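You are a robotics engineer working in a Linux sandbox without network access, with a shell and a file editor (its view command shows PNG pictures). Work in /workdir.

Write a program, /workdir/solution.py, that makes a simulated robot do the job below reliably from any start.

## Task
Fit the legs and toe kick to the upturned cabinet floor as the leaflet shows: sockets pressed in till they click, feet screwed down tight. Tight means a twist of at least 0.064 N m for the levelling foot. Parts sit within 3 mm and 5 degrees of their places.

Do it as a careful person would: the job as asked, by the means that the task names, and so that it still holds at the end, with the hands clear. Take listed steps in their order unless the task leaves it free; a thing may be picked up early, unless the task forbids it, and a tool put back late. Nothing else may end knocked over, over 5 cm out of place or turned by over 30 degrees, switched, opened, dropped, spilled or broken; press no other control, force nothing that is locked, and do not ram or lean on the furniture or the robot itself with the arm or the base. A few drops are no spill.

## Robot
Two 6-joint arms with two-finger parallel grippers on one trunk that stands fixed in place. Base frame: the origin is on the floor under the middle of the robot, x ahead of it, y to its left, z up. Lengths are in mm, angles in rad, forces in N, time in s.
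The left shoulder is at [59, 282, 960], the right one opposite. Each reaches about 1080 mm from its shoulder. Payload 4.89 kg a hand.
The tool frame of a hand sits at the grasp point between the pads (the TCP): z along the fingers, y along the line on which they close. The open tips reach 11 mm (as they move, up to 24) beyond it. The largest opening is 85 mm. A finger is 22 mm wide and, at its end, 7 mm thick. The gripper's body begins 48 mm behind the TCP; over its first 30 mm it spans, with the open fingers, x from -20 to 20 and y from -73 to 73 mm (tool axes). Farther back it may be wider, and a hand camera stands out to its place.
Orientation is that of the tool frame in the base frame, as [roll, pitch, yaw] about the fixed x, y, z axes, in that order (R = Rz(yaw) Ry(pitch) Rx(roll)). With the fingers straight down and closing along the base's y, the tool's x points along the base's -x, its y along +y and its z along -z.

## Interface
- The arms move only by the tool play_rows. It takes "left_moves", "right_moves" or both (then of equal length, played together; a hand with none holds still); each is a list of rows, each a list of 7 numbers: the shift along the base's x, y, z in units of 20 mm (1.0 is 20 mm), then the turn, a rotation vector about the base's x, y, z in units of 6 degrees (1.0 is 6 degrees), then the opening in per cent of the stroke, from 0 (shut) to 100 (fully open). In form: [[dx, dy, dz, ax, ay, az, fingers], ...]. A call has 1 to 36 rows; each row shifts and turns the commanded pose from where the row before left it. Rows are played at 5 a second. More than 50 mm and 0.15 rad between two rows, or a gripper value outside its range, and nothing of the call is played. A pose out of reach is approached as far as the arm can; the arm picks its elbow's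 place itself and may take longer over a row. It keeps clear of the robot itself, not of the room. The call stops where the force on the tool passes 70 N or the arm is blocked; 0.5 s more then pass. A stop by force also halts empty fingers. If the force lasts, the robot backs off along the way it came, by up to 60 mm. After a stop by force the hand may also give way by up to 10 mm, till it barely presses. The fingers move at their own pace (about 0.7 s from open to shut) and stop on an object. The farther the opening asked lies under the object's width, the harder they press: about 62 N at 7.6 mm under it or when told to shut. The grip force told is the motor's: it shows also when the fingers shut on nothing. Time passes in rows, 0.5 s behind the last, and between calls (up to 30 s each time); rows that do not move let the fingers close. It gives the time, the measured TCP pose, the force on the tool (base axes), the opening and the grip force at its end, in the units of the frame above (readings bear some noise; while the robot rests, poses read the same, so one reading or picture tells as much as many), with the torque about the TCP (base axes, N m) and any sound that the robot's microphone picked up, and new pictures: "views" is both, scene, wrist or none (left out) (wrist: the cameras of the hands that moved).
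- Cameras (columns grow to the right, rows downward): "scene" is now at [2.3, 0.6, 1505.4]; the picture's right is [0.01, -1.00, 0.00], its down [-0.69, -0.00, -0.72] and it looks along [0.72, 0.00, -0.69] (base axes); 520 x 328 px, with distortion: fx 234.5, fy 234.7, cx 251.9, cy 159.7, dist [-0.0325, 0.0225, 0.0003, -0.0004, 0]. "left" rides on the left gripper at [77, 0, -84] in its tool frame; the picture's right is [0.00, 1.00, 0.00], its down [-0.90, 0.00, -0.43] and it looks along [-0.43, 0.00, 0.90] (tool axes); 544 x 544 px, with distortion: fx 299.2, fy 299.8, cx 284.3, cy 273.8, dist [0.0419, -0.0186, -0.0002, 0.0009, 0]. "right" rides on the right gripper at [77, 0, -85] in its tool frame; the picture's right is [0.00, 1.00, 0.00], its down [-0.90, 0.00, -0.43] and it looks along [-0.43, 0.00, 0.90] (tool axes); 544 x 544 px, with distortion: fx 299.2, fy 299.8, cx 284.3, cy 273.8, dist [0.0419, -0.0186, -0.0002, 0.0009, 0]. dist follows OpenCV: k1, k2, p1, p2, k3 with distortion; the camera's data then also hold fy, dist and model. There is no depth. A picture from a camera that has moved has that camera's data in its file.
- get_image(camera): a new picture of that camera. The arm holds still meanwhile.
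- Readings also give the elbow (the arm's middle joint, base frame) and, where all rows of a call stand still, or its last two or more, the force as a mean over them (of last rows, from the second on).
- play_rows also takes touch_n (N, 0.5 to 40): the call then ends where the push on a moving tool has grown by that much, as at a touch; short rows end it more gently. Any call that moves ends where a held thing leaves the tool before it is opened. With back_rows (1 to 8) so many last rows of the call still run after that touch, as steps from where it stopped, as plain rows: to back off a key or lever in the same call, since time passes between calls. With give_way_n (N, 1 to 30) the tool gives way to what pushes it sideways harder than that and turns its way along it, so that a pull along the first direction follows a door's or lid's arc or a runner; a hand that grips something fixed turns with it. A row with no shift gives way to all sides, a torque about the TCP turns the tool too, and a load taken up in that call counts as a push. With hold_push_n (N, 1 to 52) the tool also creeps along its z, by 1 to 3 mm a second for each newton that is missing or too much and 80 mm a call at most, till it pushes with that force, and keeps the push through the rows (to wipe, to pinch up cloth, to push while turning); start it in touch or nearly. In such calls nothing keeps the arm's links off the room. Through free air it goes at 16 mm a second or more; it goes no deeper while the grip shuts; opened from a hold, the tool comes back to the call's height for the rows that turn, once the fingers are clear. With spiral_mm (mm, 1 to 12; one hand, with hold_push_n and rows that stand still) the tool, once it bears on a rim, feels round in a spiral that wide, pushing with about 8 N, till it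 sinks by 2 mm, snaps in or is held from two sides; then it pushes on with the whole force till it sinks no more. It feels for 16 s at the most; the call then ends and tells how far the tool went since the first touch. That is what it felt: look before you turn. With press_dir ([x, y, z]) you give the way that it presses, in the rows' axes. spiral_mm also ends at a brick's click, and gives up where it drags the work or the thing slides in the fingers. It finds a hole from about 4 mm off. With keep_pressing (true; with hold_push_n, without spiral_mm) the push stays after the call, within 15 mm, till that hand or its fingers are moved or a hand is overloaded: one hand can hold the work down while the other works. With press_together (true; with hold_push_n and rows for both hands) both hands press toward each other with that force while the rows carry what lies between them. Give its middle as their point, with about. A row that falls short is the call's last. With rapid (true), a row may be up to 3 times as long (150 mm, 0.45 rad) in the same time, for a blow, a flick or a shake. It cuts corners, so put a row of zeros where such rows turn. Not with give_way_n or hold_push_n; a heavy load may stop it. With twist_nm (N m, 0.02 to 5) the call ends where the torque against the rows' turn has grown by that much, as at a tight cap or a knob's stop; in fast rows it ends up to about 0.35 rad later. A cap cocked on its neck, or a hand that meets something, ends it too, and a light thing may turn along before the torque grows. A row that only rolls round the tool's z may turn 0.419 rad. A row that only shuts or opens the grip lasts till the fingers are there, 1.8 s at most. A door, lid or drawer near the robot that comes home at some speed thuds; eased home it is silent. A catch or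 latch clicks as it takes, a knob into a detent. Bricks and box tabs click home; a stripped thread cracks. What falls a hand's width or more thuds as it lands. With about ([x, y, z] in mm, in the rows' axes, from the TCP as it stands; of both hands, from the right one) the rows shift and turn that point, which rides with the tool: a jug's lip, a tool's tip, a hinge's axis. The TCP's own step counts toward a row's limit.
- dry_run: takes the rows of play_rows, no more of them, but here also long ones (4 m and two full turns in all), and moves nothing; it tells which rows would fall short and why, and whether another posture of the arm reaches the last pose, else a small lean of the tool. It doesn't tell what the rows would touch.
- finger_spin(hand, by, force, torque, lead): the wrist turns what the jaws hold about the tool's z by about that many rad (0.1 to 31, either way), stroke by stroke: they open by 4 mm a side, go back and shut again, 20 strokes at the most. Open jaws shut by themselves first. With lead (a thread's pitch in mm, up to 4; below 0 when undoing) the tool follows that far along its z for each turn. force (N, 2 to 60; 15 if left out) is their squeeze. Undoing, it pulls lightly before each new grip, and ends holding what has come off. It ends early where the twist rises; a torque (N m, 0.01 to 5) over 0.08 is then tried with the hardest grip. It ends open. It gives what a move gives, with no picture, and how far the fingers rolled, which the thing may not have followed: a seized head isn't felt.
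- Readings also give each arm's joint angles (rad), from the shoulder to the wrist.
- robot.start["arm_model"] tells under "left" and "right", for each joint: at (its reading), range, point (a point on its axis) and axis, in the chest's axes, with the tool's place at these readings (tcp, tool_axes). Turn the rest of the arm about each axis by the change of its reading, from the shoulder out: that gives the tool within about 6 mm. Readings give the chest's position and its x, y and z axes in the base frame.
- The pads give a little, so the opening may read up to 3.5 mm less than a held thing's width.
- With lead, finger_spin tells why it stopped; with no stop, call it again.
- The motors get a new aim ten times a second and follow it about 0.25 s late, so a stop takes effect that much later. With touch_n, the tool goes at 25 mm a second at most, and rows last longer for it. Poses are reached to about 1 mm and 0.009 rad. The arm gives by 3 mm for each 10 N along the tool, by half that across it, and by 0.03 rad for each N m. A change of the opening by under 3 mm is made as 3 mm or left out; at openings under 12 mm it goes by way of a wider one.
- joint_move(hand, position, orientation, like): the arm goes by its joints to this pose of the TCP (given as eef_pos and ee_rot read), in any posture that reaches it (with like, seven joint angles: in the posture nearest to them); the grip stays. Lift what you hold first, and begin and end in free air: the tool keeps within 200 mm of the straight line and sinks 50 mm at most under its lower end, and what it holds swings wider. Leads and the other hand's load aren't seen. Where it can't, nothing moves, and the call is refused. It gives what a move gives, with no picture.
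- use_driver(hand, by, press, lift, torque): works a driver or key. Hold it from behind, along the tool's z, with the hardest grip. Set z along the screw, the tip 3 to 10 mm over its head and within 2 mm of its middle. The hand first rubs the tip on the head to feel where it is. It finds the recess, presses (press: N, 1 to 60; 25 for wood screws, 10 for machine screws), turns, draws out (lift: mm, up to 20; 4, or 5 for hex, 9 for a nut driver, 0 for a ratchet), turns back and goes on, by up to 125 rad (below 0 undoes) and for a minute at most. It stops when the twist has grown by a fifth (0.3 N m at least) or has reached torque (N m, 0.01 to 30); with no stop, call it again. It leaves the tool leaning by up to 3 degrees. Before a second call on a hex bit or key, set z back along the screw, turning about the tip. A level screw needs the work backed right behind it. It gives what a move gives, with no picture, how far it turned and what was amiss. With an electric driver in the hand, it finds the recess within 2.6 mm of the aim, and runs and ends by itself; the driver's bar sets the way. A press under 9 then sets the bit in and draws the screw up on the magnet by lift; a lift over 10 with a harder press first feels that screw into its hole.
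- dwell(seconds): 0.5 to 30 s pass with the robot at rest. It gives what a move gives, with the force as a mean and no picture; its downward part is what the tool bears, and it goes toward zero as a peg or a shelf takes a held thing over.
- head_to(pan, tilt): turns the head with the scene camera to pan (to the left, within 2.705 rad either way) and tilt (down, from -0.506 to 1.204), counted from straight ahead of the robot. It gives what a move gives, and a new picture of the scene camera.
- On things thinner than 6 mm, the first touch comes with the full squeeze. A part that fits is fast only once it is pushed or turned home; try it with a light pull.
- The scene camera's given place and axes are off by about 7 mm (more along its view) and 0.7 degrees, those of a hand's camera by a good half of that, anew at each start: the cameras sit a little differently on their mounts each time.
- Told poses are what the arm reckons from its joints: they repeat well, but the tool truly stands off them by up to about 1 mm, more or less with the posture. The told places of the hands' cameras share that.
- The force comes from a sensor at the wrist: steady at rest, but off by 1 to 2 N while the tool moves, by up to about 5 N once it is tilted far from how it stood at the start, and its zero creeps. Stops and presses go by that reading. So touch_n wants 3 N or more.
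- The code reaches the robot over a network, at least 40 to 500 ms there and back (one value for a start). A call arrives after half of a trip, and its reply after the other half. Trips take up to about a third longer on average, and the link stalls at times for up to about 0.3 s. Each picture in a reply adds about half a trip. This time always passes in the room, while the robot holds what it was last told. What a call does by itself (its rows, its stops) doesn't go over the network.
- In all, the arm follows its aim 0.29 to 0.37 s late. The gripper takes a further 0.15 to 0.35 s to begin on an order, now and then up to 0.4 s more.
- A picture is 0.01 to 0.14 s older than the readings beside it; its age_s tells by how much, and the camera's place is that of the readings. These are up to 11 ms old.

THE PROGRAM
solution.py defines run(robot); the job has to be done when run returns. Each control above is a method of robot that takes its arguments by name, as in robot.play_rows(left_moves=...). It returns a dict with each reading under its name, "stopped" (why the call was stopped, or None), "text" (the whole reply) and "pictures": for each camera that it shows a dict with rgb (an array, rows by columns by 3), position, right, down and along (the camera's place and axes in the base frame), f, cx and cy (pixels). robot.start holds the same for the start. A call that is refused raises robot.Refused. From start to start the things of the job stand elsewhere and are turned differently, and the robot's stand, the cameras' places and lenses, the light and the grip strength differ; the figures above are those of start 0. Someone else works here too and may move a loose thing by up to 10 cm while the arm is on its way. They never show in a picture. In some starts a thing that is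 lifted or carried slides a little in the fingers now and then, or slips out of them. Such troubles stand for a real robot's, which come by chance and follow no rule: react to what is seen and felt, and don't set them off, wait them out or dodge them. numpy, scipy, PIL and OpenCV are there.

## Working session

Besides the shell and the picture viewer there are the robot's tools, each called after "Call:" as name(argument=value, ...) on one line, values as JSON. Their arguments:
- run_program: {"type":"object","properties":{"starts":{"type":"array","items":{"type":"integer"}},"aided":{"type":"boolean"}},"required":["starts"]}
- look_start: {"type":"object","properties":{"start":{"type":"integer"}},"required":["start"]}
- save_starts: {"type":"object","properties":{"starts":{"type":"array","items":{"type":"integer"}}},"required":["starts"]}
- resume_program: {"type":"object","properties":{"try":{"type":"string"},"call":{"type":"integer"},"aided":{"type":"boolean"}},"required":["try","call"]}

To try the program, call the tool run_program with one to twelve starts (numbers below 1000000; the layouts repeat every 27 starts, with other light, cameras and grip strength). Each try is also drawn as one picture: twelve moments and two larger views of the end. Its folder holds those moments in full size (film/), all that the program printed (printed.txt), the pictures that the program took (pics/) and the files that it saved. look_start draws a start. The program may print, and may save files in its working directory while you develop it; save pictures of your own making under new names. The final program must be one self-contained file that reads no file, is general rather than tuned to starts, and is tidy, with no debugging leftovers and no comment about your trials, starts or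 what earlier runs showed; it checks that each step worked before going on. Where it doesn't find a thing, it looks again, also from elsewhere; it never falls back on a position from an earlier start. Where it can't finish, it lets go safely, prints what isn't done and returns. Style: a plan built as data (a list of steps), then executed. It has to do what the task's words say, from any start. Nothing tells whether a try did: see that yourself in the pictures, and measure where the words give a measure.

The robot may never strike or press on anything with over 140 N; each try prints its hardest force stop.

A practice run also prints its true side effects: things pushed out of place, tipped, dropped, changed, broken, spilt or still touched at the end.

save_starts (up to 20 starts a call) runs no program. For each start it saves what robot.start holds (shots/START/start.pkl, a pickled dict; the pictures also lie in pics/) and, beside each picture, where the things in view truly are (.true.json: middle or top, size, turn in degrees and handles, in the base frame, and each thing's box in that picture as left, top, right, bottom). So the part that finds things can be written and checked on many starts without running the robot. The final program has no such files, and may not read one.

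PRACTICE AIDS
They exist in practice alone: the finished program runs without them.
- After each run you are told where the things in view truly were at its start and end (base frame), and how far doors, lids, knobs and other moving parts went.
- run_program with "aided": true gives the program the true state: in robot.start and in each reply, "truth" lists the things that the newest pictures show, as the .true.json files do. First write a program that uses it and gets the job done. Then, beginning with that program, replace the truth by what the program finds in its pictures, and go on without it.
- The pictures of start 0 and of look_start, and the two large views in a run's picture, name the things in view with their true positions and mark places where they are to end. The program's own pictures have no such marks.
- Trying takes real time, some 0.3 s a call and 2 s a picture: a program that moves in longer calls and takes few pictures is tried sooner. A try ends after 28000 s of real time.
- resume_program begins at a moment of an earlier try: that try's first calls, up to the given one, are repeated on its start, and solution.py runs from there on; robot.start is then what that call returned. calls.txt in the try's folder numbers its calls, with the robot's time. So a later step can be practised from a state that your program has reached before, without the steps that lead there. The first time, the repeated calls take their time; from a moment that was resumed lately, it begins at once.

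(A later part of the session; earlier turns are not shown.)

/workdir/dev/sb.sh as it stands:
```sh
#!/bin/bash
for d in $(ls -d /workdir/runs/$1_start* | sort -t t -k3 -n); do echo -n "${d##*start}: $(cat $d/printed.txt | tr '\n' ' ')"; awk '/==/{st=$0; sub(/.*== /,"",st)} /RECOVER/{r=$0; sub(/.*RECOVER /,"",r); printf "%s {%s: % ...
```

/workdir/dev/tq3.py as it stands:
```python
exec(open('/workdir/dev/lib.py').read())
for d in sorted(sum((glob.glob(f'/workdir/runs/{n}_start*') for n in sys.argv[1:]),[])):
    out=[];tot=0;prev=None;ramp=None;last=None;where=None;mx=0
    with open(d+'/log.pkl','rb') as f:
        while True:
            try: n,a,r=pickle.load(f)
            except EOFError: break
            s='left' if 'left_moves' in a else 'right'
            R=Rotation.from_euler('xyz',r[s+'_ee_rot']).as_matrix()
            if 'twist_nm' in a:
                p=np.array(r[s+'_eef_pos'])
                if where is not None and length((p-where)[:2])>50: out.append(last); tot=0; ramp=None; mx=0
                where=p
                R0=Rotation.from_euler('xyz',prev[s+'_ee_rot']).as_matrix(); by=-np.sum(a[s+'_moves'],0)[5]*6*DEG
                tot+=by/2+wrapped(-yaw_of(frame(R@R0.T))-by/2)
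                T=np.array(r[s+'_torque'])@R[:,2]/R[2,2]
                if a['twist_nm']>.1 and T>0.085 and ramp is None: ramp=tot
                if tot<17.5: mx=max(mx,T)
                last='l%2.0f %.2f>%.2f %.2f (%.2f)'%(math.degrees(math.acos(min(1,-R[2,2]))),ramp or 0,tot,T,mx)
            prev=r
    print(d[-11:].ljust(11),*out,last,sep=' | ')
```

Call:
run_program(starts=[54,55,58,64,67,69,70,71,75,78,86,87], aided=false)

```text
start 54: the program ran to its end; ended at 1078 s after 345 calls; force stops 0; side effects: none; picture: runs/016_start54/film.png
truly, at the start (base frame, mm): toe kick board middle [825.0, 381.0, 801.0], turned 180.0 degrees; cabinet leg middle [851.0, -424.0, 793.0], turned 47.0 degrees; cabinet leg middle [880.0, -340.0, 793.0], turned -90.0 degrees; cabinet leg middle [787.0, -392.0, 793.0], turned -100.0 degrees; cabinet leg middle [993.0, -330.0, 793.0], turned 96.0 degrees; toe kick clip middle [905.0, 221.0, 766.0], turned -52.0 degrees; toe kick clip middle [923.0, 300.0, 766.0], turned -90.0 degrees; leg socket middle [710.0, 205.0, 770.0], turned -90.0 degrees; levelling foot middle [658.0, -243.0, 768.0], turned 33.0 degrees; leg socket middle [710.0, 300.0, 770.0], turned -90.0 degrees; levelling foot middle [668.0, -401.0, 768.0], turned -179.0 degrees; leg socket middle [800.0, 205.0, 770.0], turned -90.0 degrees; levelling foot middle [807.0, -273.0, 768.0], turned -12.0 degrees; leg socket middle [789.0, 317.0, 770.0], turned -157.0 degrees; levelling foot middle [988.0, -419.0, 768.0], turned 2.0 degrees; cabinet floor panel middle [825.0, -20.0, 759.0], turned -90.0 degrees
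truly, at the end (base frame, mm): toe kick board middle [765.0, -20.0, 820.0], turned -90.0 degrees; cabinet leg middle [920.0, -124.0, 821.0], turned 27.0 degrees; cabinet leg middle [804.0, 85.0, 821.0], turned -92.0 degrees; cabinet leg middle [919.0, 86.0, 821.0], turned -33.0 degrees; cabinet leg middle [805.0, -124.0, 821.0], turned 88.0 degrees; toe kick clip middle [798.0, 85.0, 815.0], turned -90.0 degrees; toe kick clip middle [799.0, -125.0, 815.0], turned -90.0 degrees; leg socket middle [920.0, -124.0, 778.0], turned -90.0 degrees; levelling foot middle [919.0, 86.0, 866.0], turned 32.0 degrees; levelling foot middle [920.0, -124.0, 866.0], turned -153.0 degrees; leg socket middle [919.0, 86.0, 778.0], turned -90.0 degrees; levelling foot middle [804.0, 85.0, 866.0], turned -15.0 degrees; leg socket middle [805.0, -124.0, 778.0], turned 90.0 degrees; levelling foot middle [805.0, -124.0, 866.0], turned 10.0 degrees; cabinet face frame middle [432.0, 892.0, 834.0], turned -177.0 degrees; cabinet hinge middle [732.0, 792.0, 835.0], turned 179.0 degrees

start 55: the program ran to its end; ended at 953 s after 313 calls; force stops 1, the hardest at 70 N; side effects: none; picture: runs/016_start55/film.png
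truly, at the start (base frame, mm): toe kick board middle [775.0, 431.0, 801.0], turned 180.0 degrees; cabinet leg middle [938.0, -218.0, 793.0], turned -173.0 degrees; cabinet leg middle [830.0, -290.0, 793.0], turned -90.0 degrees; cabinet leg middle [906.0, -386.0, 793.0], turned -95.0 degrees; cabinet leg middle [835.0, -348.0, 793.0], turned 64.0 degrees; toe kick clip middle [856.0, 249.0, 766.0], turned 66.0 degrees; toe kick clip middle [938.0, 324.0, 766.0], turned -107.0 degrees; leg socket middle [612.0, 253.0, 770.0], turned -12.0 degrees; levelling foot middle [652.0, -291.0, 768.0], turned 44.0 degrees; leg socket middle [660.0, 350.0, 770.0], turned -90.0 degrees; levelling foot middle [737.0, -383.0, 768.0], turned -40.0 degrees; leg socket middle [776.0, 246.0, 770.0], turned 0.0 degrees; levelling foot middle [738.0, -176.0, 768.0], turned -3.0 degrees; leg socket middle [768.0, 481.0, 760.0], turned -177.0 degrees; levelling foot middle [946.0, -287.0, 768.0], turned -126.0 degrees; cabinet floor panel middle [775.0, 30.0, 759.0], turned -90.0 degrees
truly, at the end (base frame, mm): toe kick board middle [716.0, 29.0, 820.0], turned -91.0 degrees; cabinet leg middle [871.0, 133.0, 821.0], turned -153.0 degrees; cabinet leg middle [756.0, 134.0, 821.0], turned -33.0 degrees; cabinet leg middle [869.0, -77.0, 821.0], turned -93.0 degrees; cabinet leg middle [754.0, -76.0, 821.0], turned 86.0 degrees; toe kick clip middle [750.0, 134.0, 815.0], turned -91.0 degrees; toe kick clip middle [748.0, -77.0, 815.0], turned -91.0 degrees; leg socket middle [869.0, -77.0, 778.0], turned -91.0 degrees; levelling foot middle [756.0, 134.0, 866.0], turned 41.0 degrees; levelling foot middle [869.0, -77.0, 866.0], turned -44.0 degrees; leg socket middle [871.0,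 132.0, 778.0], turned -91.0 degrees; levelling foot middle [871.0, 133.0, 866.0], turned -13.0 degrees; levelling foot middle [754.0, -76.0, 866.0], turned -128.0 degrees; cabinet face frame middle [383.0, 942.0, 834.0], turned -177.0 degrees; cabinet hinge carton middle [720.0, 880.0, 832.0], turned 180.0 degrees; cabinet hinge middle [760.0, 843.0, 835.0], turned -176.0 degrees

start 58: the program ran to its end; ended at 1018 s after 321 calls; force stops 0; side effects: none; picture: runs/016_start58/film.png
truly, at the start (base frame, mm): toe kick board middle [775.0, 331.0, 801.0], turned 180.0 degrees; cabinet leg middle [993.0, -467.0, 756.0], turned -89.0 degrees; cabinet leg middle [830.0, -390.0, 793.0], turned -90.0 degrees; cabinet leg middle [733.0, -489.0, 793.0], turned 160.0 degrees; cabinet leg middle [799.0, -466.0, 793.0], turned 172.0 degrees; toe kick clip middle [945.0, 256.0, 766.0], turned -81.0 degrees; toe kick clip middle [861.0, 393.0, 762.0], turned -19.0 degrees; leg socket middle [660.0, 155.0, 770.0], turned -90.0 degrees; levelling foot middle [634.0, -312.0, 768.0], turned -66.0 degrees; leg socket middle [660.0, 250.0, 770.0], turned -90.0 degrees; levelling foot middle [615.0, -473.0, 768.0], turned 95.0 degrees; leg socket middle [826.0, 139.0, 769.0], turned -26.0 degrees; levelling foot middle [780.0, -313.0, 768.0], turned 175.0 degrees; leg socket middle [750.0, 250.0, 770.0], turned -90.0 degrees; levelling foot middle [775.0, -392.0, 768.0], turned -177.0 degrees; cabinet floor panel middle [775.0, -70.0, 759.0], turned -90.0 degrees
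truly, at the end (base frame, mm): toe kick board middle [716.0, -70.0, 820.0], turned -90.0 degrees; cabinet leg middle [755.0, -176.0, 821.0], turned -93.0 degrees; cabinet leg middle [755.0, 35.0, 821.0], turned -92.0 degrees; cabinet leg middle [870.0, 34.0, 821.0], turned -153.0 degrees; cabinet leg middle [870.0, -175.0, 821.0], turned 147.0 degrees; toe kick clip middle [749.0, -176.0, 815.0], turned -90.0 degrees; toe kick clip middle [749.0, 35.0, 815.0], turned -90.0 degrees; leg socket middle [870.0, -175.0, 778.0], turned -90.0 degrees; levelling foot middle [870.0, 34.0, 866.0], turned -29.0 degrees; leg socket middle [755.0, -175.0, 778.0], turned -90.0 degrees; levelling foot middle [870.0, -175.0, 866.0], turned 89.0 degrees; leg socket middle [870.0, 34.0, 778.0], turned -90.0 degrees; levelling foot middle [755.0, -176.0, 866.0], turned 166.0 degrees; levelling foot middle [755.0, 35.0, 866.0], turned -171.0 degrees; cabinet face frame middle [382.0, 842.0, 834.0], turned -177.0 degrees; cabinet hinge middle [682.0, 742.0, 835.0], turned 179.0 degrees

start 64: the program ran to its end; ended at 996 s after 328 calls; force stops 0; side effects: none; picture: runs/016_start64/film.png
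truly, at the start (base frame, mm): toe kick board middle [775.0, 431.0, 801.0], turned 180.0 degrees; cabinet leg middle [770.0, -308.0, 793.0], turned -99.0 degrees; cabinet leg middle [830.0, -290.0, 793.0], turned -90.0 degrees; cabinet leg middle [1019.0, -263.0, 756.0], turned 87.0 degrees; cabinet leg middle [804.0, -378.0, 793.0], turned 25.0 degrees; toe kick clip middle [839.0, 246.0, 766.0], turned -88.0 degrees; toe kick clip middle [872.0, 332.0, 766.0], turned -33.0 degrees; leg socket middle [660.0, 255.0, 770.0], turned -90.0 degrees; levelling foot middle [696.0, -223.0, 768.0], turned -1.0 degrees; leg socket middle [660.0, 350.0, 770.0], turned -90.0 degrees; levelling foot middle [613.0, -227.0, 768.0], turned -22.0 degrees; leg socket middle [750.0, 255.0, 770.0], turned -90.0 degrees; levelling foot middle [709.0, -382.0, 768.0], turned -71.0 degrees; leg socket middle [750.0, 350.0, 770.0], turned -90.0 degrees; levelling foot middle [884.0, -381.0, 768.0], turned -147.0 degrees; cabinet floor panel middle [775.0, 30.0, 759.0], turned -90.0 degrees
truly, at the end (base frame, mm): toe kick board middle [714.0, 30.0, 820.0], turned -90.0 degrees; cabinet leg middle [870.0, 135.0, 821.0], turned -33.0 degrees; cabinet leg middle [755.0, 135.0, 821.0], turned -92.0 degrees; cabinet leg middle [755.0, -75.0, 821.0], turned 150.0 degrees; cabinet leg middle [870.0, -75.0, 821.0], turned 27.0 degrees; toe kick clip middle [747.0, -75.0, 815.0], turned -90.0 degrees; toe kick clip middle [747.0, 135.0, 815.0], turned -90.0 degrees; leg socket middle [870.0, -75.0, 778.0], turned -90.0 degrees; levelling foot middle [870.0, 135.0, 866.0], turned 0.0 degrees; levelling foot middle [755.0, -75.0, 866.0], turned -26.0 degrees; leg socket middle [870.0, 135.0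, 778.0], turned -90.0 degrees; levelling foot middle [870.0, -75.0, 866.0], turned -71.0 degrees; levelling foot middle [755.0, 135.0, 866.0], turned -150.0 degrees; cabinet face frame middle [383.0, 942.0, 834.0], turned -177.0 degrees; cabinet hinge carton middle [720.0, 880.0, 832.0], turned 180.0 degrees; cabinet hinge middle [760.0, 843.0, 835.0], turned -176.0 degrees

start 67: the program ran to its end; ended at 1188 s after 350 calls; force stops 0; side effects: none; picture: runs/016_start67/film.png
truly, at the start (base frame, mm): toe kick board middle [825.0, 381.0, 801.0], turned 180.0 degrees; cabinet leg middle [1079.0, -357.0, 756.0], turned -95.0 degrees; cabinet leg middle [880.0, -340.0, 793.0], turned -90.0 degrees; cabinet leg middle [915.0, -408.0, 793.0], turned 103.0 degrees; cabinet leg middle [654.0, -346.0, 793.0], turned 99.0 degrees; toe kick clip middle [764.0, 434.0, 762.0], turned -91.0 degrees; toe kick clip middle [962.0, 300.0, 766.0], turned -144.0 degrees; leg socket middle [751.0, 207.0, 769.0], turned -96.0 degrees; levelling foot middle [749.0, -438.0, 768.0], turned -178.0 degrees; leg socket middle [867.0, 194.0, 769.0], turned -102.0 degrees; levelling foot middle [713.0, -252.0, 768.0], turned 136.0 degrees; leg socket middle [710.0, 300.0, 770.0], turned -52.0 degrees; levelling foot middle [799.0, -321.0, 768.0], turned -48.0 degrees; leg socket middle [800.0, 300.0, 770.0], turned -90.0 degrees; levelling foot middle [924.0, -196.0, 768.0], turned 1.0 degrees; cabinet floor panel middle [825.0, -20.0, 759.0], turned -90.0 degrees
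truly, at the end (base frame, mm): toe kick board middle [762.0, -20.0, 820.0], turned -90.0 degrees; cabinet leg middle [803.0, -126.0, 821.0], turned -32.0 degrees; cabinet leg middle [918.0, -125.0, 821.0], turned -93.0 degrees; cabinet leg middle [803.0, 84.0, 821.0], turned 147.0 degrees; cabinet leg middle [918.0, 85.0, 821.0], turned 87.0 degrees; toe kick clip middle [795.0, 85.0, 815.0], turned -91.0 degrees; toe kick clip middle [795.0, -126.0, 815.0], turned -90.0 degrees; leg socket middle [803.0, -126.0, 778.0], turned -90.0 degrees; levelling foot middle [918.0, -125.0, 866.0], turned -176.0 degrees; leg socket middle [918.0, 84.0, 778.0], turned -90.0 degrees; levelling foot middle [918.0, 85.0, 866.0], turned 137.0 degrees; leg socket middle [918.0, -125.0, 778.0], turned -90.0 degrees; levelling foot middle [803.0, 84.0, 866.0], turned -52.0 degrees; levelling foot middle [803.0, -126.0, 866.0], turned -5.0 degrees; cabinet face frame middle [432.0, 892.0, 834.0], turned -177.0 degrees; cabinet hinge middle [732.0, 792.0, 835.0], turned 179.0 degrees

start 69: the program ran to its end; ended at 1048 s after 318 calls; force stops 0; side effects: none; picture: runs/016_start69/film.png
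truly, at the start (base frame, mm): toe kick board middle [775.0, 331.0, 801.0], turned 180.0 degrees; cabinet leg middle [679.0, -460.0, 793.0], turned 160.0 degrees; cabinet leg middle [824.0, -425.0, 793.0], turned 145.0 degrees; cabinet leg middle [1020.0, -392.0, 756.0], turned -89.0 degrees; cabinet leg middle [882.0, -489.0, 793.0], turned -172.0 degrees; toe kick clip middle [852.0, 174.0, 766.0], turned -29.0 degrees; toe kick clip middle [950.0, 248.0, 766.0], turned -29.0 degrees; leg socket middle [610.0, 159.0, 769.0], turned 59.0 degrees; levelling foot middle [655.0, -300.0, 768.0], turned -90.0 degrees; leg socket middle [650.0, 276.0, 770.0], turned -7.0 degrees; levelling foot middle [655.0, -390.0, 768.0], turned -90.0 degrees; leg socket middle [735.0, 157.0, 770.0], turned 156.0 degrees; levelling foot middle [752.0, -299.0, 768.0], turned 133.0 degrees; leg socket middle [750.0, 250.0, 770.0], turned -90.0 degrees; levelling foot middle [740.0, -390.0, 768.0], turned -90.0 degrees; cabinet floor panel middle [775.0, -70.0, 759.0], turned -90.0 degrees
truly, at the end (base frame, mm): toe kick board middle [716.0, -70.0, 820.0], turned -90.0 degrees; cabinet leg middle [870.0, 35.0, 821.0], turned -153.0 degrees; cabinet leg middle [870.0, -175.0, 821.0], turned 147.0 degrees; cabinet leg middle [755.0, -175.0, 821.0], turned -33.0 degrees; cabinet leg middle [755.0, 34.0, 821.0], turned -153.0 degrees; toe kick clip middle [749.0, -175.0, 815.0], turned -90.0 degrees; toe kick clip middle [748.0, 35.0, 815.0], turned -90.0 degrees; leg socket middle [755.0, -175.0, 778.0], turned 90.0 degrees; levelling foot middle [870.0, -175.0, 866.0], turned -94.0 degrees; leg socket middle [870.0, 34.0, 778.0], turned -90.0 degrees; levelling foot middle [870.0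, 35.0, 866.0], turned -69.0 degrees; leg socket middle [870.0, -175.0, 778.0], turned 90.0 degrees; levelling foot middle [755.0, -175.0, 866.0], turned 133.0 degrees; levelling foot middle [755.0, 34.0, 866.0], turned -96.0 degrees; cabinet face frame middle [382.0, 842.0, 834.0], turned -177.0 degrees; cabinet hinge middle [682.0, 742.0, 835.0], turned 179.0 degrees

start 70: the program ran to its end; ended at 1096 s after 351 calls; force stops 0; side effects: none; picture: runs/016_start70/film.png
truly, at the start (base frame, mm): toe kick board middle [825.0, 381.0, 801.0], turned 180.0 degrees; cabinet leg middle [798.0, -241.0, 793.0], turned -103.0 degrees; cabinet leg middle [880.0, -340.0, 793.0], turned -90.0 degrees; cabinet leg middle [682.0, -336.0, 793.0], turned 108.0 degrees; cabinet leg middle [848.0, -424.0, 793.0], turned 134.0 degrees; toe kick clip middle [798.0, 433.0, 763.0], turned -87.0 degrees; toe kick clip middle [980.0, 293.0, 766.0], turned 91.0 degrees; leg socket middle [680.0, 177.0, 769.0], turned -72.0 degrees; levelling foot middle [728.0, -424.0, 768.0], turned -164.0 degrees; leg socket middle [710.0, 300.0, 770.0], turned -90.0 degrees; levelling foot middle [656.0, -415.0, 768.0], turned -179.0 degrees; leg socket middle [894.0, 180.0, 769.0], turned 148.0 degrees; levelling foot middle [995.0, -350.0, 768.0], turned -107.0 degrees; leg socket middle [823.0, 275.0, 770.0], turned -9.0 degrees; levelling foot middle [961.0, -431.0, 768.0], turned -168.0 degrees; cabinet floor panel middle [825.0, -20.0, 759.0], turned -90.0 degrees
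truly, at the end (base frame, mm): toe kick board middle [767.0, -19.0, 820.0], turned -90.0 degrees; cabinet leg middle [921.0, -126.0, 821.0], turned -94.0 degrees; cabinet leg middle [806.0, -125.0, 821.0], turned -91.0 degrees; cabinet leg middle [922.0, 85.0, 821.0], turned 146.0 degrees; cabinet leg middle [807.0, 85.0, 821.0], turned 147.0 degrees; toe kick clip middle [800.0, -125.0, 815.0], turned -92.0 degrees; toe kick clip middle [800.0, 85.0, 815.0], turned -92.0 degrees; leg socket middle [921.0, -126.0, 778.0], turned 90.0 degrees; levelling foot middle [922.0, 86.0, 866.0], turned -133.0 degrees; levelling foot middle [921.0, -125.0, 866.0], turned -156.0 degrees; leg socket middle [922.0, 85.0, 778.0], turned 90.0 degrees; levelling foot middle [806.0, -125.0, 866.0], turned -105.0 degrees; levelling foot middle [807.0, 85.0, 866.0], turned -165.0 degrees; cabinet face frame middle [432.0, 892.0, 834.0], turned -177.0 degrees; cabinet hinge middle [732.0, 792.0, 835.0], turned 179.0 degrees; cabinet hinge carton middle [770.0, 830.0, 832.0], turned 180.0 degrees

start 71: the program ran to its end; ended at 1695 s after 526 calls; force stops 0; side effects: none; picture: runs/016_start71/film.png
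truly, at the start (base frame, mm): toe kick board middle [775.0, 431.0, 801.0], turned 180.0 degrees; cabinet leg middle [943.0, -351.0, 793.0], turned 68.0 degrees; cabinet leg middle [830.0, -290.0, 793.0], turned -90.0 degrees; cabinet leg middle [900.0, -200.0, 793.0], turned -90.0 degrees; cabinet leg middle [1020.0, -246.0, 756.0], turned 97.0 degrees; toe kick clip middle [873.0, 255.0, 766.0], turned -90.0 degrees; toe kick clip middle [862.0, 336.0, 766.0], turned 56.0 degrees; leg socket middle [660.0, 255.0, 770.0], turned -90.0 degrees; levelling foot middle [860.0, -375.0, 768.0], turned -74.0 degrees; leg socket middle [588.0, 343.0, 765.0], turned 111.0 degrees; levelling foot middle [653.0, -243.0, 768.0], turned -158.0 degrees; leg socket middle [772.0, 289.0, 770.0], turned 38.0 degrees; levelling foot middle [631.0, -344.0, 768.0], turned 131.0 degrees; leg socket middle [959.0, 359.0, 764.0], turned 62.0 degrees; levelling foot middle [741.0, -235.0, 768.0], turned -171.0 degrees; cabinet floor panel middle [775.0, 30.0, 759.0], turned -90.0 degrees
truly, at the end (base frame, mm): toe kick board middle [784.0, 344.0, 771.0], turned -166.0 degrees; cabinet leg middle [870.0, 135.0, 821.0], turned 87.0 degrees; cabinet leg middle [754.0, 135.0, 821.0], turned -93.0 degrees; cabinet leg middle [870.0, -74.0, 821.0], turned -93.0 degrees; cabinet leg middle [755.0, -75.0, 821.0], turned 27.0 degrees; toe kick clip middle [747.0, -75.0, 815.0], turned -90.0 degrees; toe kick clip middle [748.0, 135.0, 815.0], turned -91.0 degrees; leg socket middle [870.0, -74.0, 778.0], turned -90.0 degrees; levelling foot middle [754.0, 135.0, 866.0], turned -38.0 degrees; leg socket middle [755.0, -75.0, 778.0], turned 90.0 degrees; levelling foot middle [870.0,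 136.0, 866.0], turned -130.0 degrees; leg socket middle [869.0, 135.0, 778.0], turned 90.0 degrees; levelling foot middle [870.0, -74.0, 866.0], turned 147.0 degrees; leg socket middle [754.0, 135.0, 778.0], turned 90.0 degrees; levelling foot middle [755.0, -75.0, 866.0], turned -175.0 degrees; cabinet face frame middle [383.0, 942.0, 834.0], turned -177.0 degrees
Gave up: no toe kick can be reached.
Not done: slide the toe kick down on the tongues.

start 75: the program ran to its end; ended at 972 s after 314 calls; force stops 0; side effects: none; picture: runs/016_start75/film.png
truly, at the start (base frame, mm): toe kick board middle [775.0, 381.0, 801.0], turned 180.0 degrees; cabinet leg middle [674.0, -398.0, 793.0], turned 70.0 degrees; cabinet leg middle [830.0, -340.0, 793.0], turned -90.0 degrees; cabinet leg middle [874.0, -214.0, 792.0], turned 49.0 degrees; cabinet leg middle [915.0, -395.0, 793.0], turned 146.0 degrees; toe kick clip middle [767.0, 438.0, 762.0], turned 71.0 degrees; toe kick clip middle [935.0, 289.0, 766.0], turned 151.0 degrees; leg socket middle [869.0, 200.0, 769.0], turned -7.0 degrees; levelling foot middle [604.0, -254.0, 768.0], turned -70.0 degrees; leg socket middle [615.0, 239.0, 770.0], turned -20.0 degrees; levelling foot middle [605.0, -420.0, 768.0], turned -122.0 degrees; leg socket middle [766.0, 208.0, 770.0], turned 131.0 degrees; levelling foot middle [846.0, -417.0, 768.0], turned -1.0 degrees; leg socket middle [750.0, 300.0, 770.0], turned -90.0 degrees; levelling foot middle [745.0, -438.0, 768.0], turned 125.0 degrees; cabinet floor panel middle [775.0, -20.0, 759.0], turned -90.0 degrees
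truly, at the end (base frame, mm): toe kick board middle [715.0, -20.0, 820.0], turned -90.0 degrees; cabinet leg middle [756.0, -125.0, 821.0], turned 87.0 degrees; cabinet leg middle [870.0, 86.0, 822.0], turned -93.0 degrees; cabinet leg middle [871.0, -125.0, 821.0], turned 27.0 degrees; cabinet leg middle [755.0, 85.0, 821.0], turned 147.0 degrees; toe kick clip middle [748.0, 85.0, 815.0], turned -90.0 degrees; toe kick clip middle [749.0, -125.0, 815.0], turned -90.0 degrees; leg socket middle [870.0, 85.0, 778.0], turned -90.0 degrees; levelling foot middle [870.0, 87.0, 866.0], turned -71.0 degrees; leg socket middle [871.0, -125.0, 778.0], turned -90.0 degrees; levelling foot middle [871.0, -125.0, 866.0], turned -122.0 degrees; leg socket middle [756.0, -125.0, 778.0], turned 90.0 degrees; levelling foot middle [756.0, -125.0, 866.0], turned 3.0 degrees; levelling foot middle [755.0, 85.0, 866.0], turned 131.0 degrees; cabinet face frame middle [382.0, 892.0, 834.0], turned -177.0 degrees; cabinet hinge middle [682.0, 792.0, 835.0], turned 179.0 degrees

start 78: the program ran to its end; ended at 651 s after 231 calls; force stops 1, the hardest at 70 N; side effects: legs leg1 is still touched; legs foot2 is still touched; picture: runs/016_start78/film.png
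truly, at the start (base frame, mm): toe kick board middle [775.0, 381.0, 801.0], turned 180.0 degrees; cabinet leg middle [740.0, -351.0, 793.0], turned 48.0 degrees; cabinet leg middle [830.0, -340.0, 793.0], turned -90.0 degrees; cabinet leg middle [776.0, -414.0, 793.0], turned -37.0 degrees; cabinet leg middle [993.0, -295.0, 756.0], turned 101.0 degrees; toe kick clip middle [880.0, 218.0, 766.0], turned 61.0 degrees; toe kick clip middle [973.0, 312.0, 762.0], turned -118.0 degrees; leg socket middle [660.0, 205.0, 770.0], turned -90.0 degrees; levelling foot middle [610.0, -240.0, 768.0], turned 91.0 degrees; leg socket middle [641.0, 283.0, 770.0], turned -29.0 degrees; levelling foot middle [602.0, -352.0, 768.0], turned 39.0 degrees; leg socket middle [750.0, 205.0, 770.0], turned -90.0 degrees; levelling foot middle [648.0, -430.0, 768.0], turned -78.0 degrees; leg socket middle [750.0, 300.0, 770.0], turned -90.0 degrees; levelling foot middle [850.0, -418.0, 768.0], turned -170.0 degrees; cabinet floor panel middle [775.0, -20.0, 759.0], turned -90.0 degrees
truly, at the end (base frame, mm): toe kick board middle [775.0, 380.0, 802.0], turned 180.0 degrees; cabinet leg middle [876.0, 73.0, 822.0], turned 89.0 degrees; cabinet leg middle [676.0, -39.0, 811.0], turned -91.0 degrees; cabinet leg middle [873.0, -137.0, 822.0], turned -31.0 degrees; cabinet leg middle [758.0, -135.0, 821.0], turned 29.0 degrees; toe kick clip middle [758.0, 61.0, 815.0], turned -124.0 degrees; toe kick clip middle [752.0, -135.0, 815.0], turned -91.0 degrees; leg socket middle [873.0, -137.0, 778.0], turned -91.0 degrees; levelling foot middle [876.0, 73.0, 875.0], turned 90.0 degrees; leg socket middle [758.0, -136.0, 778.0], turned -91.0 degrees; leg socket middle [876.0, 73.0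, 778.0], turned -91.0 degrees; levelling foot middle [678.0, -29.0, 863.0], turned -77.0 degrees; leg socket middle [761.0, 75.0, 778.0], turned -91.0 degrees; levelling foot middle [850.0, -418.0, 768.0], turned -170.0 degrees; cabinet floor panel middle [780.0, -31.0, 759.0], turned -91.0 degrees; leg parts board middle [775.0, -20.0, 756.0], turned -90.0 degrees
aborted

start 86: the program ran to its end; ended at 1116 s after 336 calls; force stops 0; side effects: none; picture: runs/016_start86/film.png
truly, at the start (base frame, mm): toe kick board middle [825.0, 331.0, 801.0], turned 180.0 degrees; cabinet leg middle [1090.0, -432.0, 756.0], turned -94.0 degrees; cabinet leg middle [886.0, -429.0, 793.0], turned -36.0 degrees; cabinet leg middle [944.0, -263.0, 792.0], turned -10.0 degrees; cabinet leg middle [740.0, -390.0, 793.0], turned 179.0 degrees; toe kick clip middle [957.0, 148.0, 766.0], turned -136.0 degrees; toe kick clip middle [943.0, 278.0, 766.0], turned -95.0 degrees; leg socket middle [710.0, 155.0, 770.0], turned -90.0 degrees; levelling foot middle [670.0, -303.0, 768.0], turned 93.0 degrees; leg socket middle [727.0, 246.0, 770.0], turned -171.0 degrees; levelling foot middle [684.0, -459.0, 768.0], turned -143.0 degrees; leg socket middle [800.0, 155.0, 770.0], turned -90.0 degrees; levelling foot middle [820.0, -463.0, 768.0], turned 92.0 degrees; leg socket middle [815.0, 240.0, 770.0], turned 44.0 degrees; levelling foot middle [818.0, -302.0, 768.0], turned -152.0 degrees
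truly, at the end (base frame, mm): toe kick board middle [763.0, -70.0, 820.0], turned -90.0 degrees; cabinet leg middle [804.0, -175.0, 821.0], turned -33.0 degrees; cabinet leg middle [919.0, -175.0, 821.0], turned -33.0 degrees; cabinet leg middle [804.0, 34.0, 821.0], turned -33.0 degrees; cabinet leg middle [919.0, 34.0, 821.0], turned -153.0 degrees; toe kick clip middle [796.0, -175.0, 815.0], turned -90.0 degrees; toe kick clip middle [797.0, 35.0, 815.0], turned -90.0 degrees; leg socket middle [919.0, -175.0, 778.0], turned -90.0 degrees; levelling foot middle [919.0, 35.0, 866.0], turned 116.0 degrees; levelling foot middle [919.0, -175.0, 866.0], turned -145.0 degrees; leg socket middle [919.0, 34.0, 778.0], turned -90.0 degrees; levelling foot middle [804.0, 35.0, 866.0], turned 103.0 degrees; levelling foot middle [804.0, -175.0, 866.0], turned -150.0 degrees; cabinet face frame middle [432.0, 842.0, 834.0], turned -177.0 degrees; cabinet hinge middle [732.0, 742.0, 835.0], turned 179.0 degrees; cabinet hinge carton middle [770.0, 780.0, 832.0], turned 180.0 degrees

start 87: the program ran to its end; ended at 1103 s after 338 calls; force stops 0; side effects: none; picture: runs/016_start87/film.png
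truly, at the start (base frame, mm): toe kick board middle [825.0, 331.0, 801.0], turned 180.0 degrees; cabinet leg middle [688.0, -448.0, 793.0], turned 141.0 degrees; cabinet leg middle [880.0, -390.0, 793.0], turned -90.0 degrees; cabinet leg middle [900.0, -439.0, 793.0], turned -9.0 degrees; cabinet leg middle [951.0, -253.0, 792.0], turned -105.0 degrees; toe kick clip middle [973.0, 131.0, 766.0], turned -179.0 degrees; toe kick clip middle [965.0, 216.0, 766.0], turned 95.0 degrees; leg socket middle [710.0, 155.0, 770.0], turned -90.0 degrees; levelling foot middle [678.0, -361.0, 768.0], turned -19.0 degrees; leg socket middle [710.0, 250.0, 770.0], turned -90.0 degrees; levelling foot middle [814.0, -466.0, 768.0], turned 28.0 degrees; leg socket middle [866.0, 155.0, 769.0], turned -21.0 degrees; levelling foot middle [790.0, -300.0, 768.0], turned -90.0 degrees; leg socket middle [800.0, 250.0, 770.0], turned -90.0 degrees; levelling foot middle [1015.0, -397.0, 764.0], turned 113.0 degrees; cabinet floor panel middle [825.0, -70.0, 759.0], turned -90.0 degrees
truly, at the end (base frame, mm): toe kick board middle [763.0, -70.0, 820.0], turned -90.0 degrees; cabinet leg middle [919.0, 34.0, 821.0], turned 146.0 degrees; cabinet leg middle [918.0, -176.0, 821.0], turned -34.0 degrees; cabinet leg middle [804.0, 35.0, 821.0], turned -31.0 degrees; cabinet leg middle [803.0, -175.0, 821.0], turned -153.0 degrees; toe kick clip middle [797.0, -175.0, 815.0], turned -91.0 degrees; toe kick clip middle [797.0, 35.0, 815.0], turned -90.0 degrees; leg socket middle [918.0, -176.0, 778.0], turned -90.0 degrees; levelling foot middle [919.0, 34.0, 866.0], turned 10.0 degrees; levelling foot middle [804.0, 35.0, 866.0], turned 23.0 degrees; leg socket middle [919.0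, 34.0, 778.0], turned -90.0 degrees; levelling foot middle [918.0, -175.0, 866.0], turned -91.0 degrees; levelling foot middle [803.0, -175.0, 866.0], turned 106.0 degrees; cabinet face frame middle [432.0, 842.0, 834.0], turned -177.0 degrees; cabinet hinge middle [732.0, 742.0, 835.0], turned 179.0 degrees; cabinet hinge carton middle [770.0, 780.0, 832.0], turned 180.0 degrees
```

```bash
cd /workdir; cp -r src src_v3; dev/sb.sh 016; python dev/tq3.py 016
```

```text
54: [335 N(centre) 
55: [55 {press in the front right socket: a socket is not where it was}  [85 FORCE(press in the front left socket) [288 N(straig) 
58: R [131 {put in the front right leg: a leg is not where it was}  
64: [40 {press in the rear left socket: a socket is not where it was}  R [318 N(centre) 
67: [5 {find the panel with the right camera: the panel is not in sight}  R [195 {set on the front left foot: a foot is not where it was}  [339 N(centre) 
69: R 
70: [61 {press in the front right socket: the fingers did not close on the socket}  [80 insF(press in the front right socket) [341 N(centre) 
71: Gave up: no toe kick can be reached. Not done: slide the toe kick down on the tongues. R [308 {slide the toe kick down on the tongues: a toe kick slipped out of the fingers}  [361 {slide the toe kick down on the tongues: no toe kick is in sight}  [419 {slide the toe kick down on the tongues: no toe kick is in sight}  [491 {slide the toe kick down on the tongues: no toe kick is in sight}  [513 {slide the toe kick down on the tongues: no toe kick can be reached}  [517 {slide the toe kick down on the tongues: no toe kick can be reached}  [521 {slide the toe kick down on the tongues: no toe kick can be reached}  
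75: [280 N(straig) [304 N(centre) 
78: aborted [61 {press in the front right socket: a socket slipped out of the fingers}  [94 insF(press in the front left socket) R [220 insF(set on the front left foot) [225 {set on the front left foot: the panel has moved}  [226 {set on the front left foot: the right hand was stopped on its way}  [227 FORCE(set on the front left foot) [227 {set on the front left foot: the right hand was stopped on its way}  [228 {set on the front left foot: the right hand was stopped on its way}  [229 {set on the front left foot: the right hand was stopped on its way}  [230 {set on the front left foot: the right hand was stopped on its way}  [231 {set on the front left foot: the right hand was stopped on its way}  
86: R [326 N(centre) 
87: [304 N(straig) [328 N(centre) 
016_start54 | l 0 18.85>18.99 0.17 (0.03) | l10 18.84>18.88 0.15 (0.00) | l 0 18.70>18.98 0.24 (0.03) | l15 18.70>18.92 0.17 (0.00)
016_start55 | l 0 18.76>19.00 0.24 (0.02) | l 5 18.70>18.88 0.18 (0.03) | l 1 18.70>18.99 0.23 (0.03) | l 1 18.70>18.92 0.17 (0.02)
016_start58 | l 0 18.70>18.98 0.29 (0.02) | l 0 18.69>18.92 0.18 (0.03) | l 0 18.69>18.98 0.26 (0.03) | l 5 18.70>18.89 0.37 (0.07)
016_start64 | l 0 18.69>18.92 0.21 (0.02) | l 5 18.70>19.00 0.25 (0.05) | l 0 18.70>18.99 0.20 (0.02) | l 0 18.80>19.00 0.29 (0.01)
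016_start67 | l 0 18.85>19.00 0.23 (0.00) | l10 18.95>18.95 0.12 (0.01) | l 1 18.90>19.00 0.21 (0.01) | l15 18.80>18.93 0.13 (0.00)
016_start69 | l 0 18.80>19.00 0.24 (0.01) | l 1 18.85>18.93 0.13 (0.00) | l 0 18.89>18.99 0.18 (0.00) | l 5 18.85>18.94 0.22 (0.00)
016_start70 | l 0 18.69>18.97 0.27 (0.04) | l10 18.70>18.85 0.13 (0.02) | l 0 18.70>18.99 0.21 (0.02) | l15 18.70>18.90 0.16 (0.05)
016_start71 | l 1 18.70>19.04 0.35 (0.04) | l 5 18.70>18.91 0.24 (0.03) | l 0 18.70>18.99 0.26 (0.01) | l 0 18.70>18.91 0.12 (0.01)
016_start75 | l 0 18.80>18.99 0.28 (0.02) | l 0 18.84>18.93 0.12 (0.00) | l 0 18.84>18.99 0.16 (0.01) | l 4 18.69>18.92 0.19 (0.00)
016_start78 | None
016_start86 | l 0 18.79>18.98 0.15 (0.00) | l 5 18.80>18.95 0.17 (0.00) | l 0 18.71>18.99 0.27 (0.03) | l20 18.80>18.94 0.24 (0.07)
016_start87 | l 0 18.70>18.99 0.24 (0.06) | l 5 11.27>18.89 0.31 (0.09) | l 0 18.84>18.99 0.25 (0.02) | l20 18.69>19.02 0.30 (0.04)
```

```bash
cd /workdir && sed -n '/== slide the toe/,$p' runs/016_start71/trace.txt | cut -c1-200 | head -50; echo; sed -n '/== set on the front left/,$p' runs/016_start78/trace.txt | cut -c1-220 | head -60
```

```text
[299 939] == slide the toe kick down on the tongues
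[299 939]   pick left toe kick (774.1 436.0 750.3 y-89.9 t0.2) lean 0 w 16.0 cost 1.0 
[300 943]   behold toe kick [0.5 0.6 0. ] [ 0.2 -0.1  0.1] merit 0.86 local (3.6 404.3 -17.7 y-90.2 t0.0)
[301 946]   behold toe kick [0.  0.  0.1] [ 0. -0. -0.] merit 0.88 local (3.6 404.3 -17.6 y-90.2 t0.0)
[306 956]   lifted w 16.1
[307 957]     play 13 {} z 901.7 F [1.1 0.1 0.3] Tz 0.00 w 6.3 stopped in row 5 (left hand): the held thing left the tool;  
[308 959]   !! line_up Setback a toe kick slipped out of the fingers 
[308 959]   RECOVER a toe kick slipped out of the fingers
[308 959]   look_around [732. 309. 866.]
[312 968]   track [ 0.5 -0.2  0. ] [ 0.   0.  -0.2] merit 0.76 n 474
[312 968]   loose unexpl [[772.0, 344.0, 787.0]]
[312 968]   look_around [772. 344. 787.]
[316 982]   track [ 0.1 -0.4 -0.3] [ 0.  0. -0.] merit 0.84 n 391
[316 982]   loose unexpl [[772.0, 344.0, 787.0], [776.0, 345.0, 787.0]]
[316 982]   look_around [684.  32. 768.]
[320 997]   track [-0.9  0.5  0.3] [-0.   0.   0.1] merit 0.90 n 656
[320 997]   loose unexpl [[772.0, 344.0, 787.0], [776.0, 345.0, 787.0]]
[320 997]   look_around [924.  32. 768.]
[325 1015]   track [-0.1 -0.  -1.3] [ 0.   0.1 -0.6] merit 0.67 n 218
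[325 1015]   loose unexpl [[772.0, 344.0, 787.0], [776.0, 345.0, 787.0]]
[325 1015]   look_around [684. 292. 768.]
[330 1031]   track [0.5 0.2 1.4] [-0.  -0.1  0.6] merit 0.81 n 514
[330 1031]   loose unexpl [[772.0, 344.0, 787.0], [776.0, 345.0, 787.0], [760.0, 341.0, 788.0]]
[330 1031]   look_around [924. 292. 768.]
[334 1045]   track [ 1.1 -0.4 -0.2] [-0.   0.  -0.1] merit 0.83 n 187
[334 1045]   loose unexpl [[772.0, 344.0, 787.0], [776.0, 345.0, 787.0], [760.0, 341.0, 788.0], [822.0, 352.0, 789.0]]
[334 1045]   look_around [ 684. -228.  768.]
[339 1062]   track [-0.6 -2.1  0.5] [-0.1 -0.1 -0.6] merit 0.72 n 504
[339 1062]   loose unexpl [[772.0, 344.0, 787.0], [776.0, 345.0, 787.0], [760.0, 341.0, 788.0], [822.0, 352.0, 789.0]]
[339 1062]   look_around [ 924. -228.  768.]
[343 1073]   track [ 0.7  1.2 -0.4] [0.  0.  0.1] merit 0.76 n 183
[343 1073]   loose unexpl [[772.0, 344.0, 787.0], [776.0, 345.0, 787.0], [760.0, 341.0, 788.0], [822.0, 352.0, 789.0]]
[343 1073]   look_around [684. 512. 768.]
[348 1088]   track [-0.6  1.   0. ] [ 0.  -0.   0.5] merit 0.85 n 148
[348 1088]   loose unexpl [[772.0, 344.0, 787.0], [776.0, 345.0, 787.0], [760.0, 341.0, 788.0], [822.0, 352.0, 789.0], [768.0, 361.0, 796.0]]
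[348 1088]   look_around [924. 512. 768.]
[352 1102]   track [ 0.4 -0.1  0. ] [-0. -0.  0.] merit 0.80 n 33
[352 1102]   loose unexpl [[772.0, 344.0, 787.0], [776.0, 345.0, 787.0], [760.0, 341.0, 788.0], [822.0, 352.0, 789.0], [768.0, 361.0, 796.0], [853.0, 375.0, 784.0]]
[352 1102]   look_around [ 684. -448.  768.]
[357 1118]   track [ 0.6 -1.3  0.2] [-0.  -0.  -0.2] merit 0.77 n 129
[357 1118]   loose unexpl [[772.0, 344.0, 787.0], [776.0, 345.0, 787.0], [760.0, 341.0, 788.0], [822.0, 352.0, 789.0], [768.0, 361.0, 796.0], [853.0, 375.0, 784.0], [841.0, -624.0, 804.0]]
[357 1118]   look_around [ 924. -448.  768.]
[361 1131]   track [ 0.1  0.8 -0.2] [-0.   0.  -0.2] merit 0.61 n 17
[361 1131]   loose clip (884.7 -586.3 805.0 y132.5 t67.5) 0.64; unexpl [[772.0, 344.0, 787.0], [776.0, 345.0, 787.0], [760.0, 341.0, 788.0], [822.0, 352.0, 789.0], [768.0, 361.0, 796.0], [853.0, 375.0
[361 1131]   RECOVER no toe kick is in sight
[361 1131]   look_around [1057. -615.  814.]
[365 1144]   track [-0.  0. -0.] [-0. -0. -0.] merit 0.00 n 0
[365 1144]   loose clip (884.7 -586.3 805.0 y132.5 t67.5) 0.64; unexpl [[772.0, 344.0, 787.0], [776.0, 345.0, 787.0], [760.0, 341.0, 788.0], [822.0, 352.0, 789.0], [768.0, 361.0, 796.0], [853.0, 375.0
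[365 1144]   look_around [ 841. -624.  804.]
[369 1158]   track [0. 0. 0.] [ 0.  0. -0.] merit 0.00 n 0

[209 600] == set on the front left foot
[209 600]   pick right foot (647.1 -429.0 750.0 y-0.4 t0.1) lean 0 w 49.5 cost 0.9 
[210 605]   behold foot [ 0.4  0.2 -0. ] [ 0.1 -0.1 -0.9] merit 0.76 local (-128.9 -407.1 -17.8 y-1.8 t0.0)
[215 615]   lifted w 48.8
[216 620]   gauge [0.  1.  0.2] [-0.   0.   2.2] merit 0.71
[216 620]   track [-0.2  0.   0. ] [ 0.   0.  -0.2] merit 0.87 n 75
[217 622]   lined up lean 0 part (-19.6 105.3 89.0 y-0.0 t0.0)
[218 624]   lower short 3.4 F [0.3 0.1 1.5] stopped in row 7 (ri 
[219 626]     play 0 {'hold_push_n': 10, 'press_dir': [0, 0, -1]} z 903.2 F [-0.9 -0.6 11.2] Tz 0.01 w 48.8  
[220 628]   insert False [-0.1  0.4  3.6] [ 0.  -0.1 -0.2]
[223 632]   gauge [-0.4 -0.1 -4.3] [ 0.   0.2 -1.5] merit 0.70
[223 632]   track [ 4.3 -3.3  0. ] [-0. -0. -0.] merit 0.39 n 110
[225 638]   track [-0.3 -0.6 -0.4] [-0.  0.  0.] merit 0.48 n 321
[225 638]   !! line_up Setback the panel has moved 
[225 638]   RECOVER the panel has moved
[226 642]   !! line_up Setback the right hand was stopped on its way 
[226 642]   RECOVER the right hand was stopped on its way
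[227 643]     play 2 {} z 848.9 F [-0.9  0.1  5.3] Tz -0.03 w 50.5 stopped in row 3 (right hand): the force on the tool passed  
[227 643]   !! line_up Setback the right hand was stopped on its way 
[227 643]   RECOVER the right hand was stopped on its way
[228 645]   !! line_up Setback the right hand was stopped on its way 
[228 645]   RECOVER the right hand was stopped on its way
[229 647]   !! line_up Setback the right hand was stopped on its way 
[229 647]   RECOVER the right hand was stopped on its way
[230 649]   !! line_up Setback the right hand was stopped on its way 
[230 649]   RECOVER the right hand was stopped on its way
[231 651]   !! line_up Setback the right hand was stopped on its way 
[231 651]   RECOVER the right hand was stopped on its way
[231 651]   !! carry_out _Abort  Traceback (most recent call last):
  File "solution.py", line 1654, in new
    out = old(*a, **k)
  File "solution.py", line 1187, in carry_out
    self.recover(setback)
    ~~~~~~~~~~~~^^^^^^^^^
  File "solution.py", line 1652, in new
    note = before(*a, **k) if before else None
           ~~~~~~^^^^^^^^^
  File "solution.py", line 1684, in _recovering
    raise _Abort
<run_path>._Abort
```

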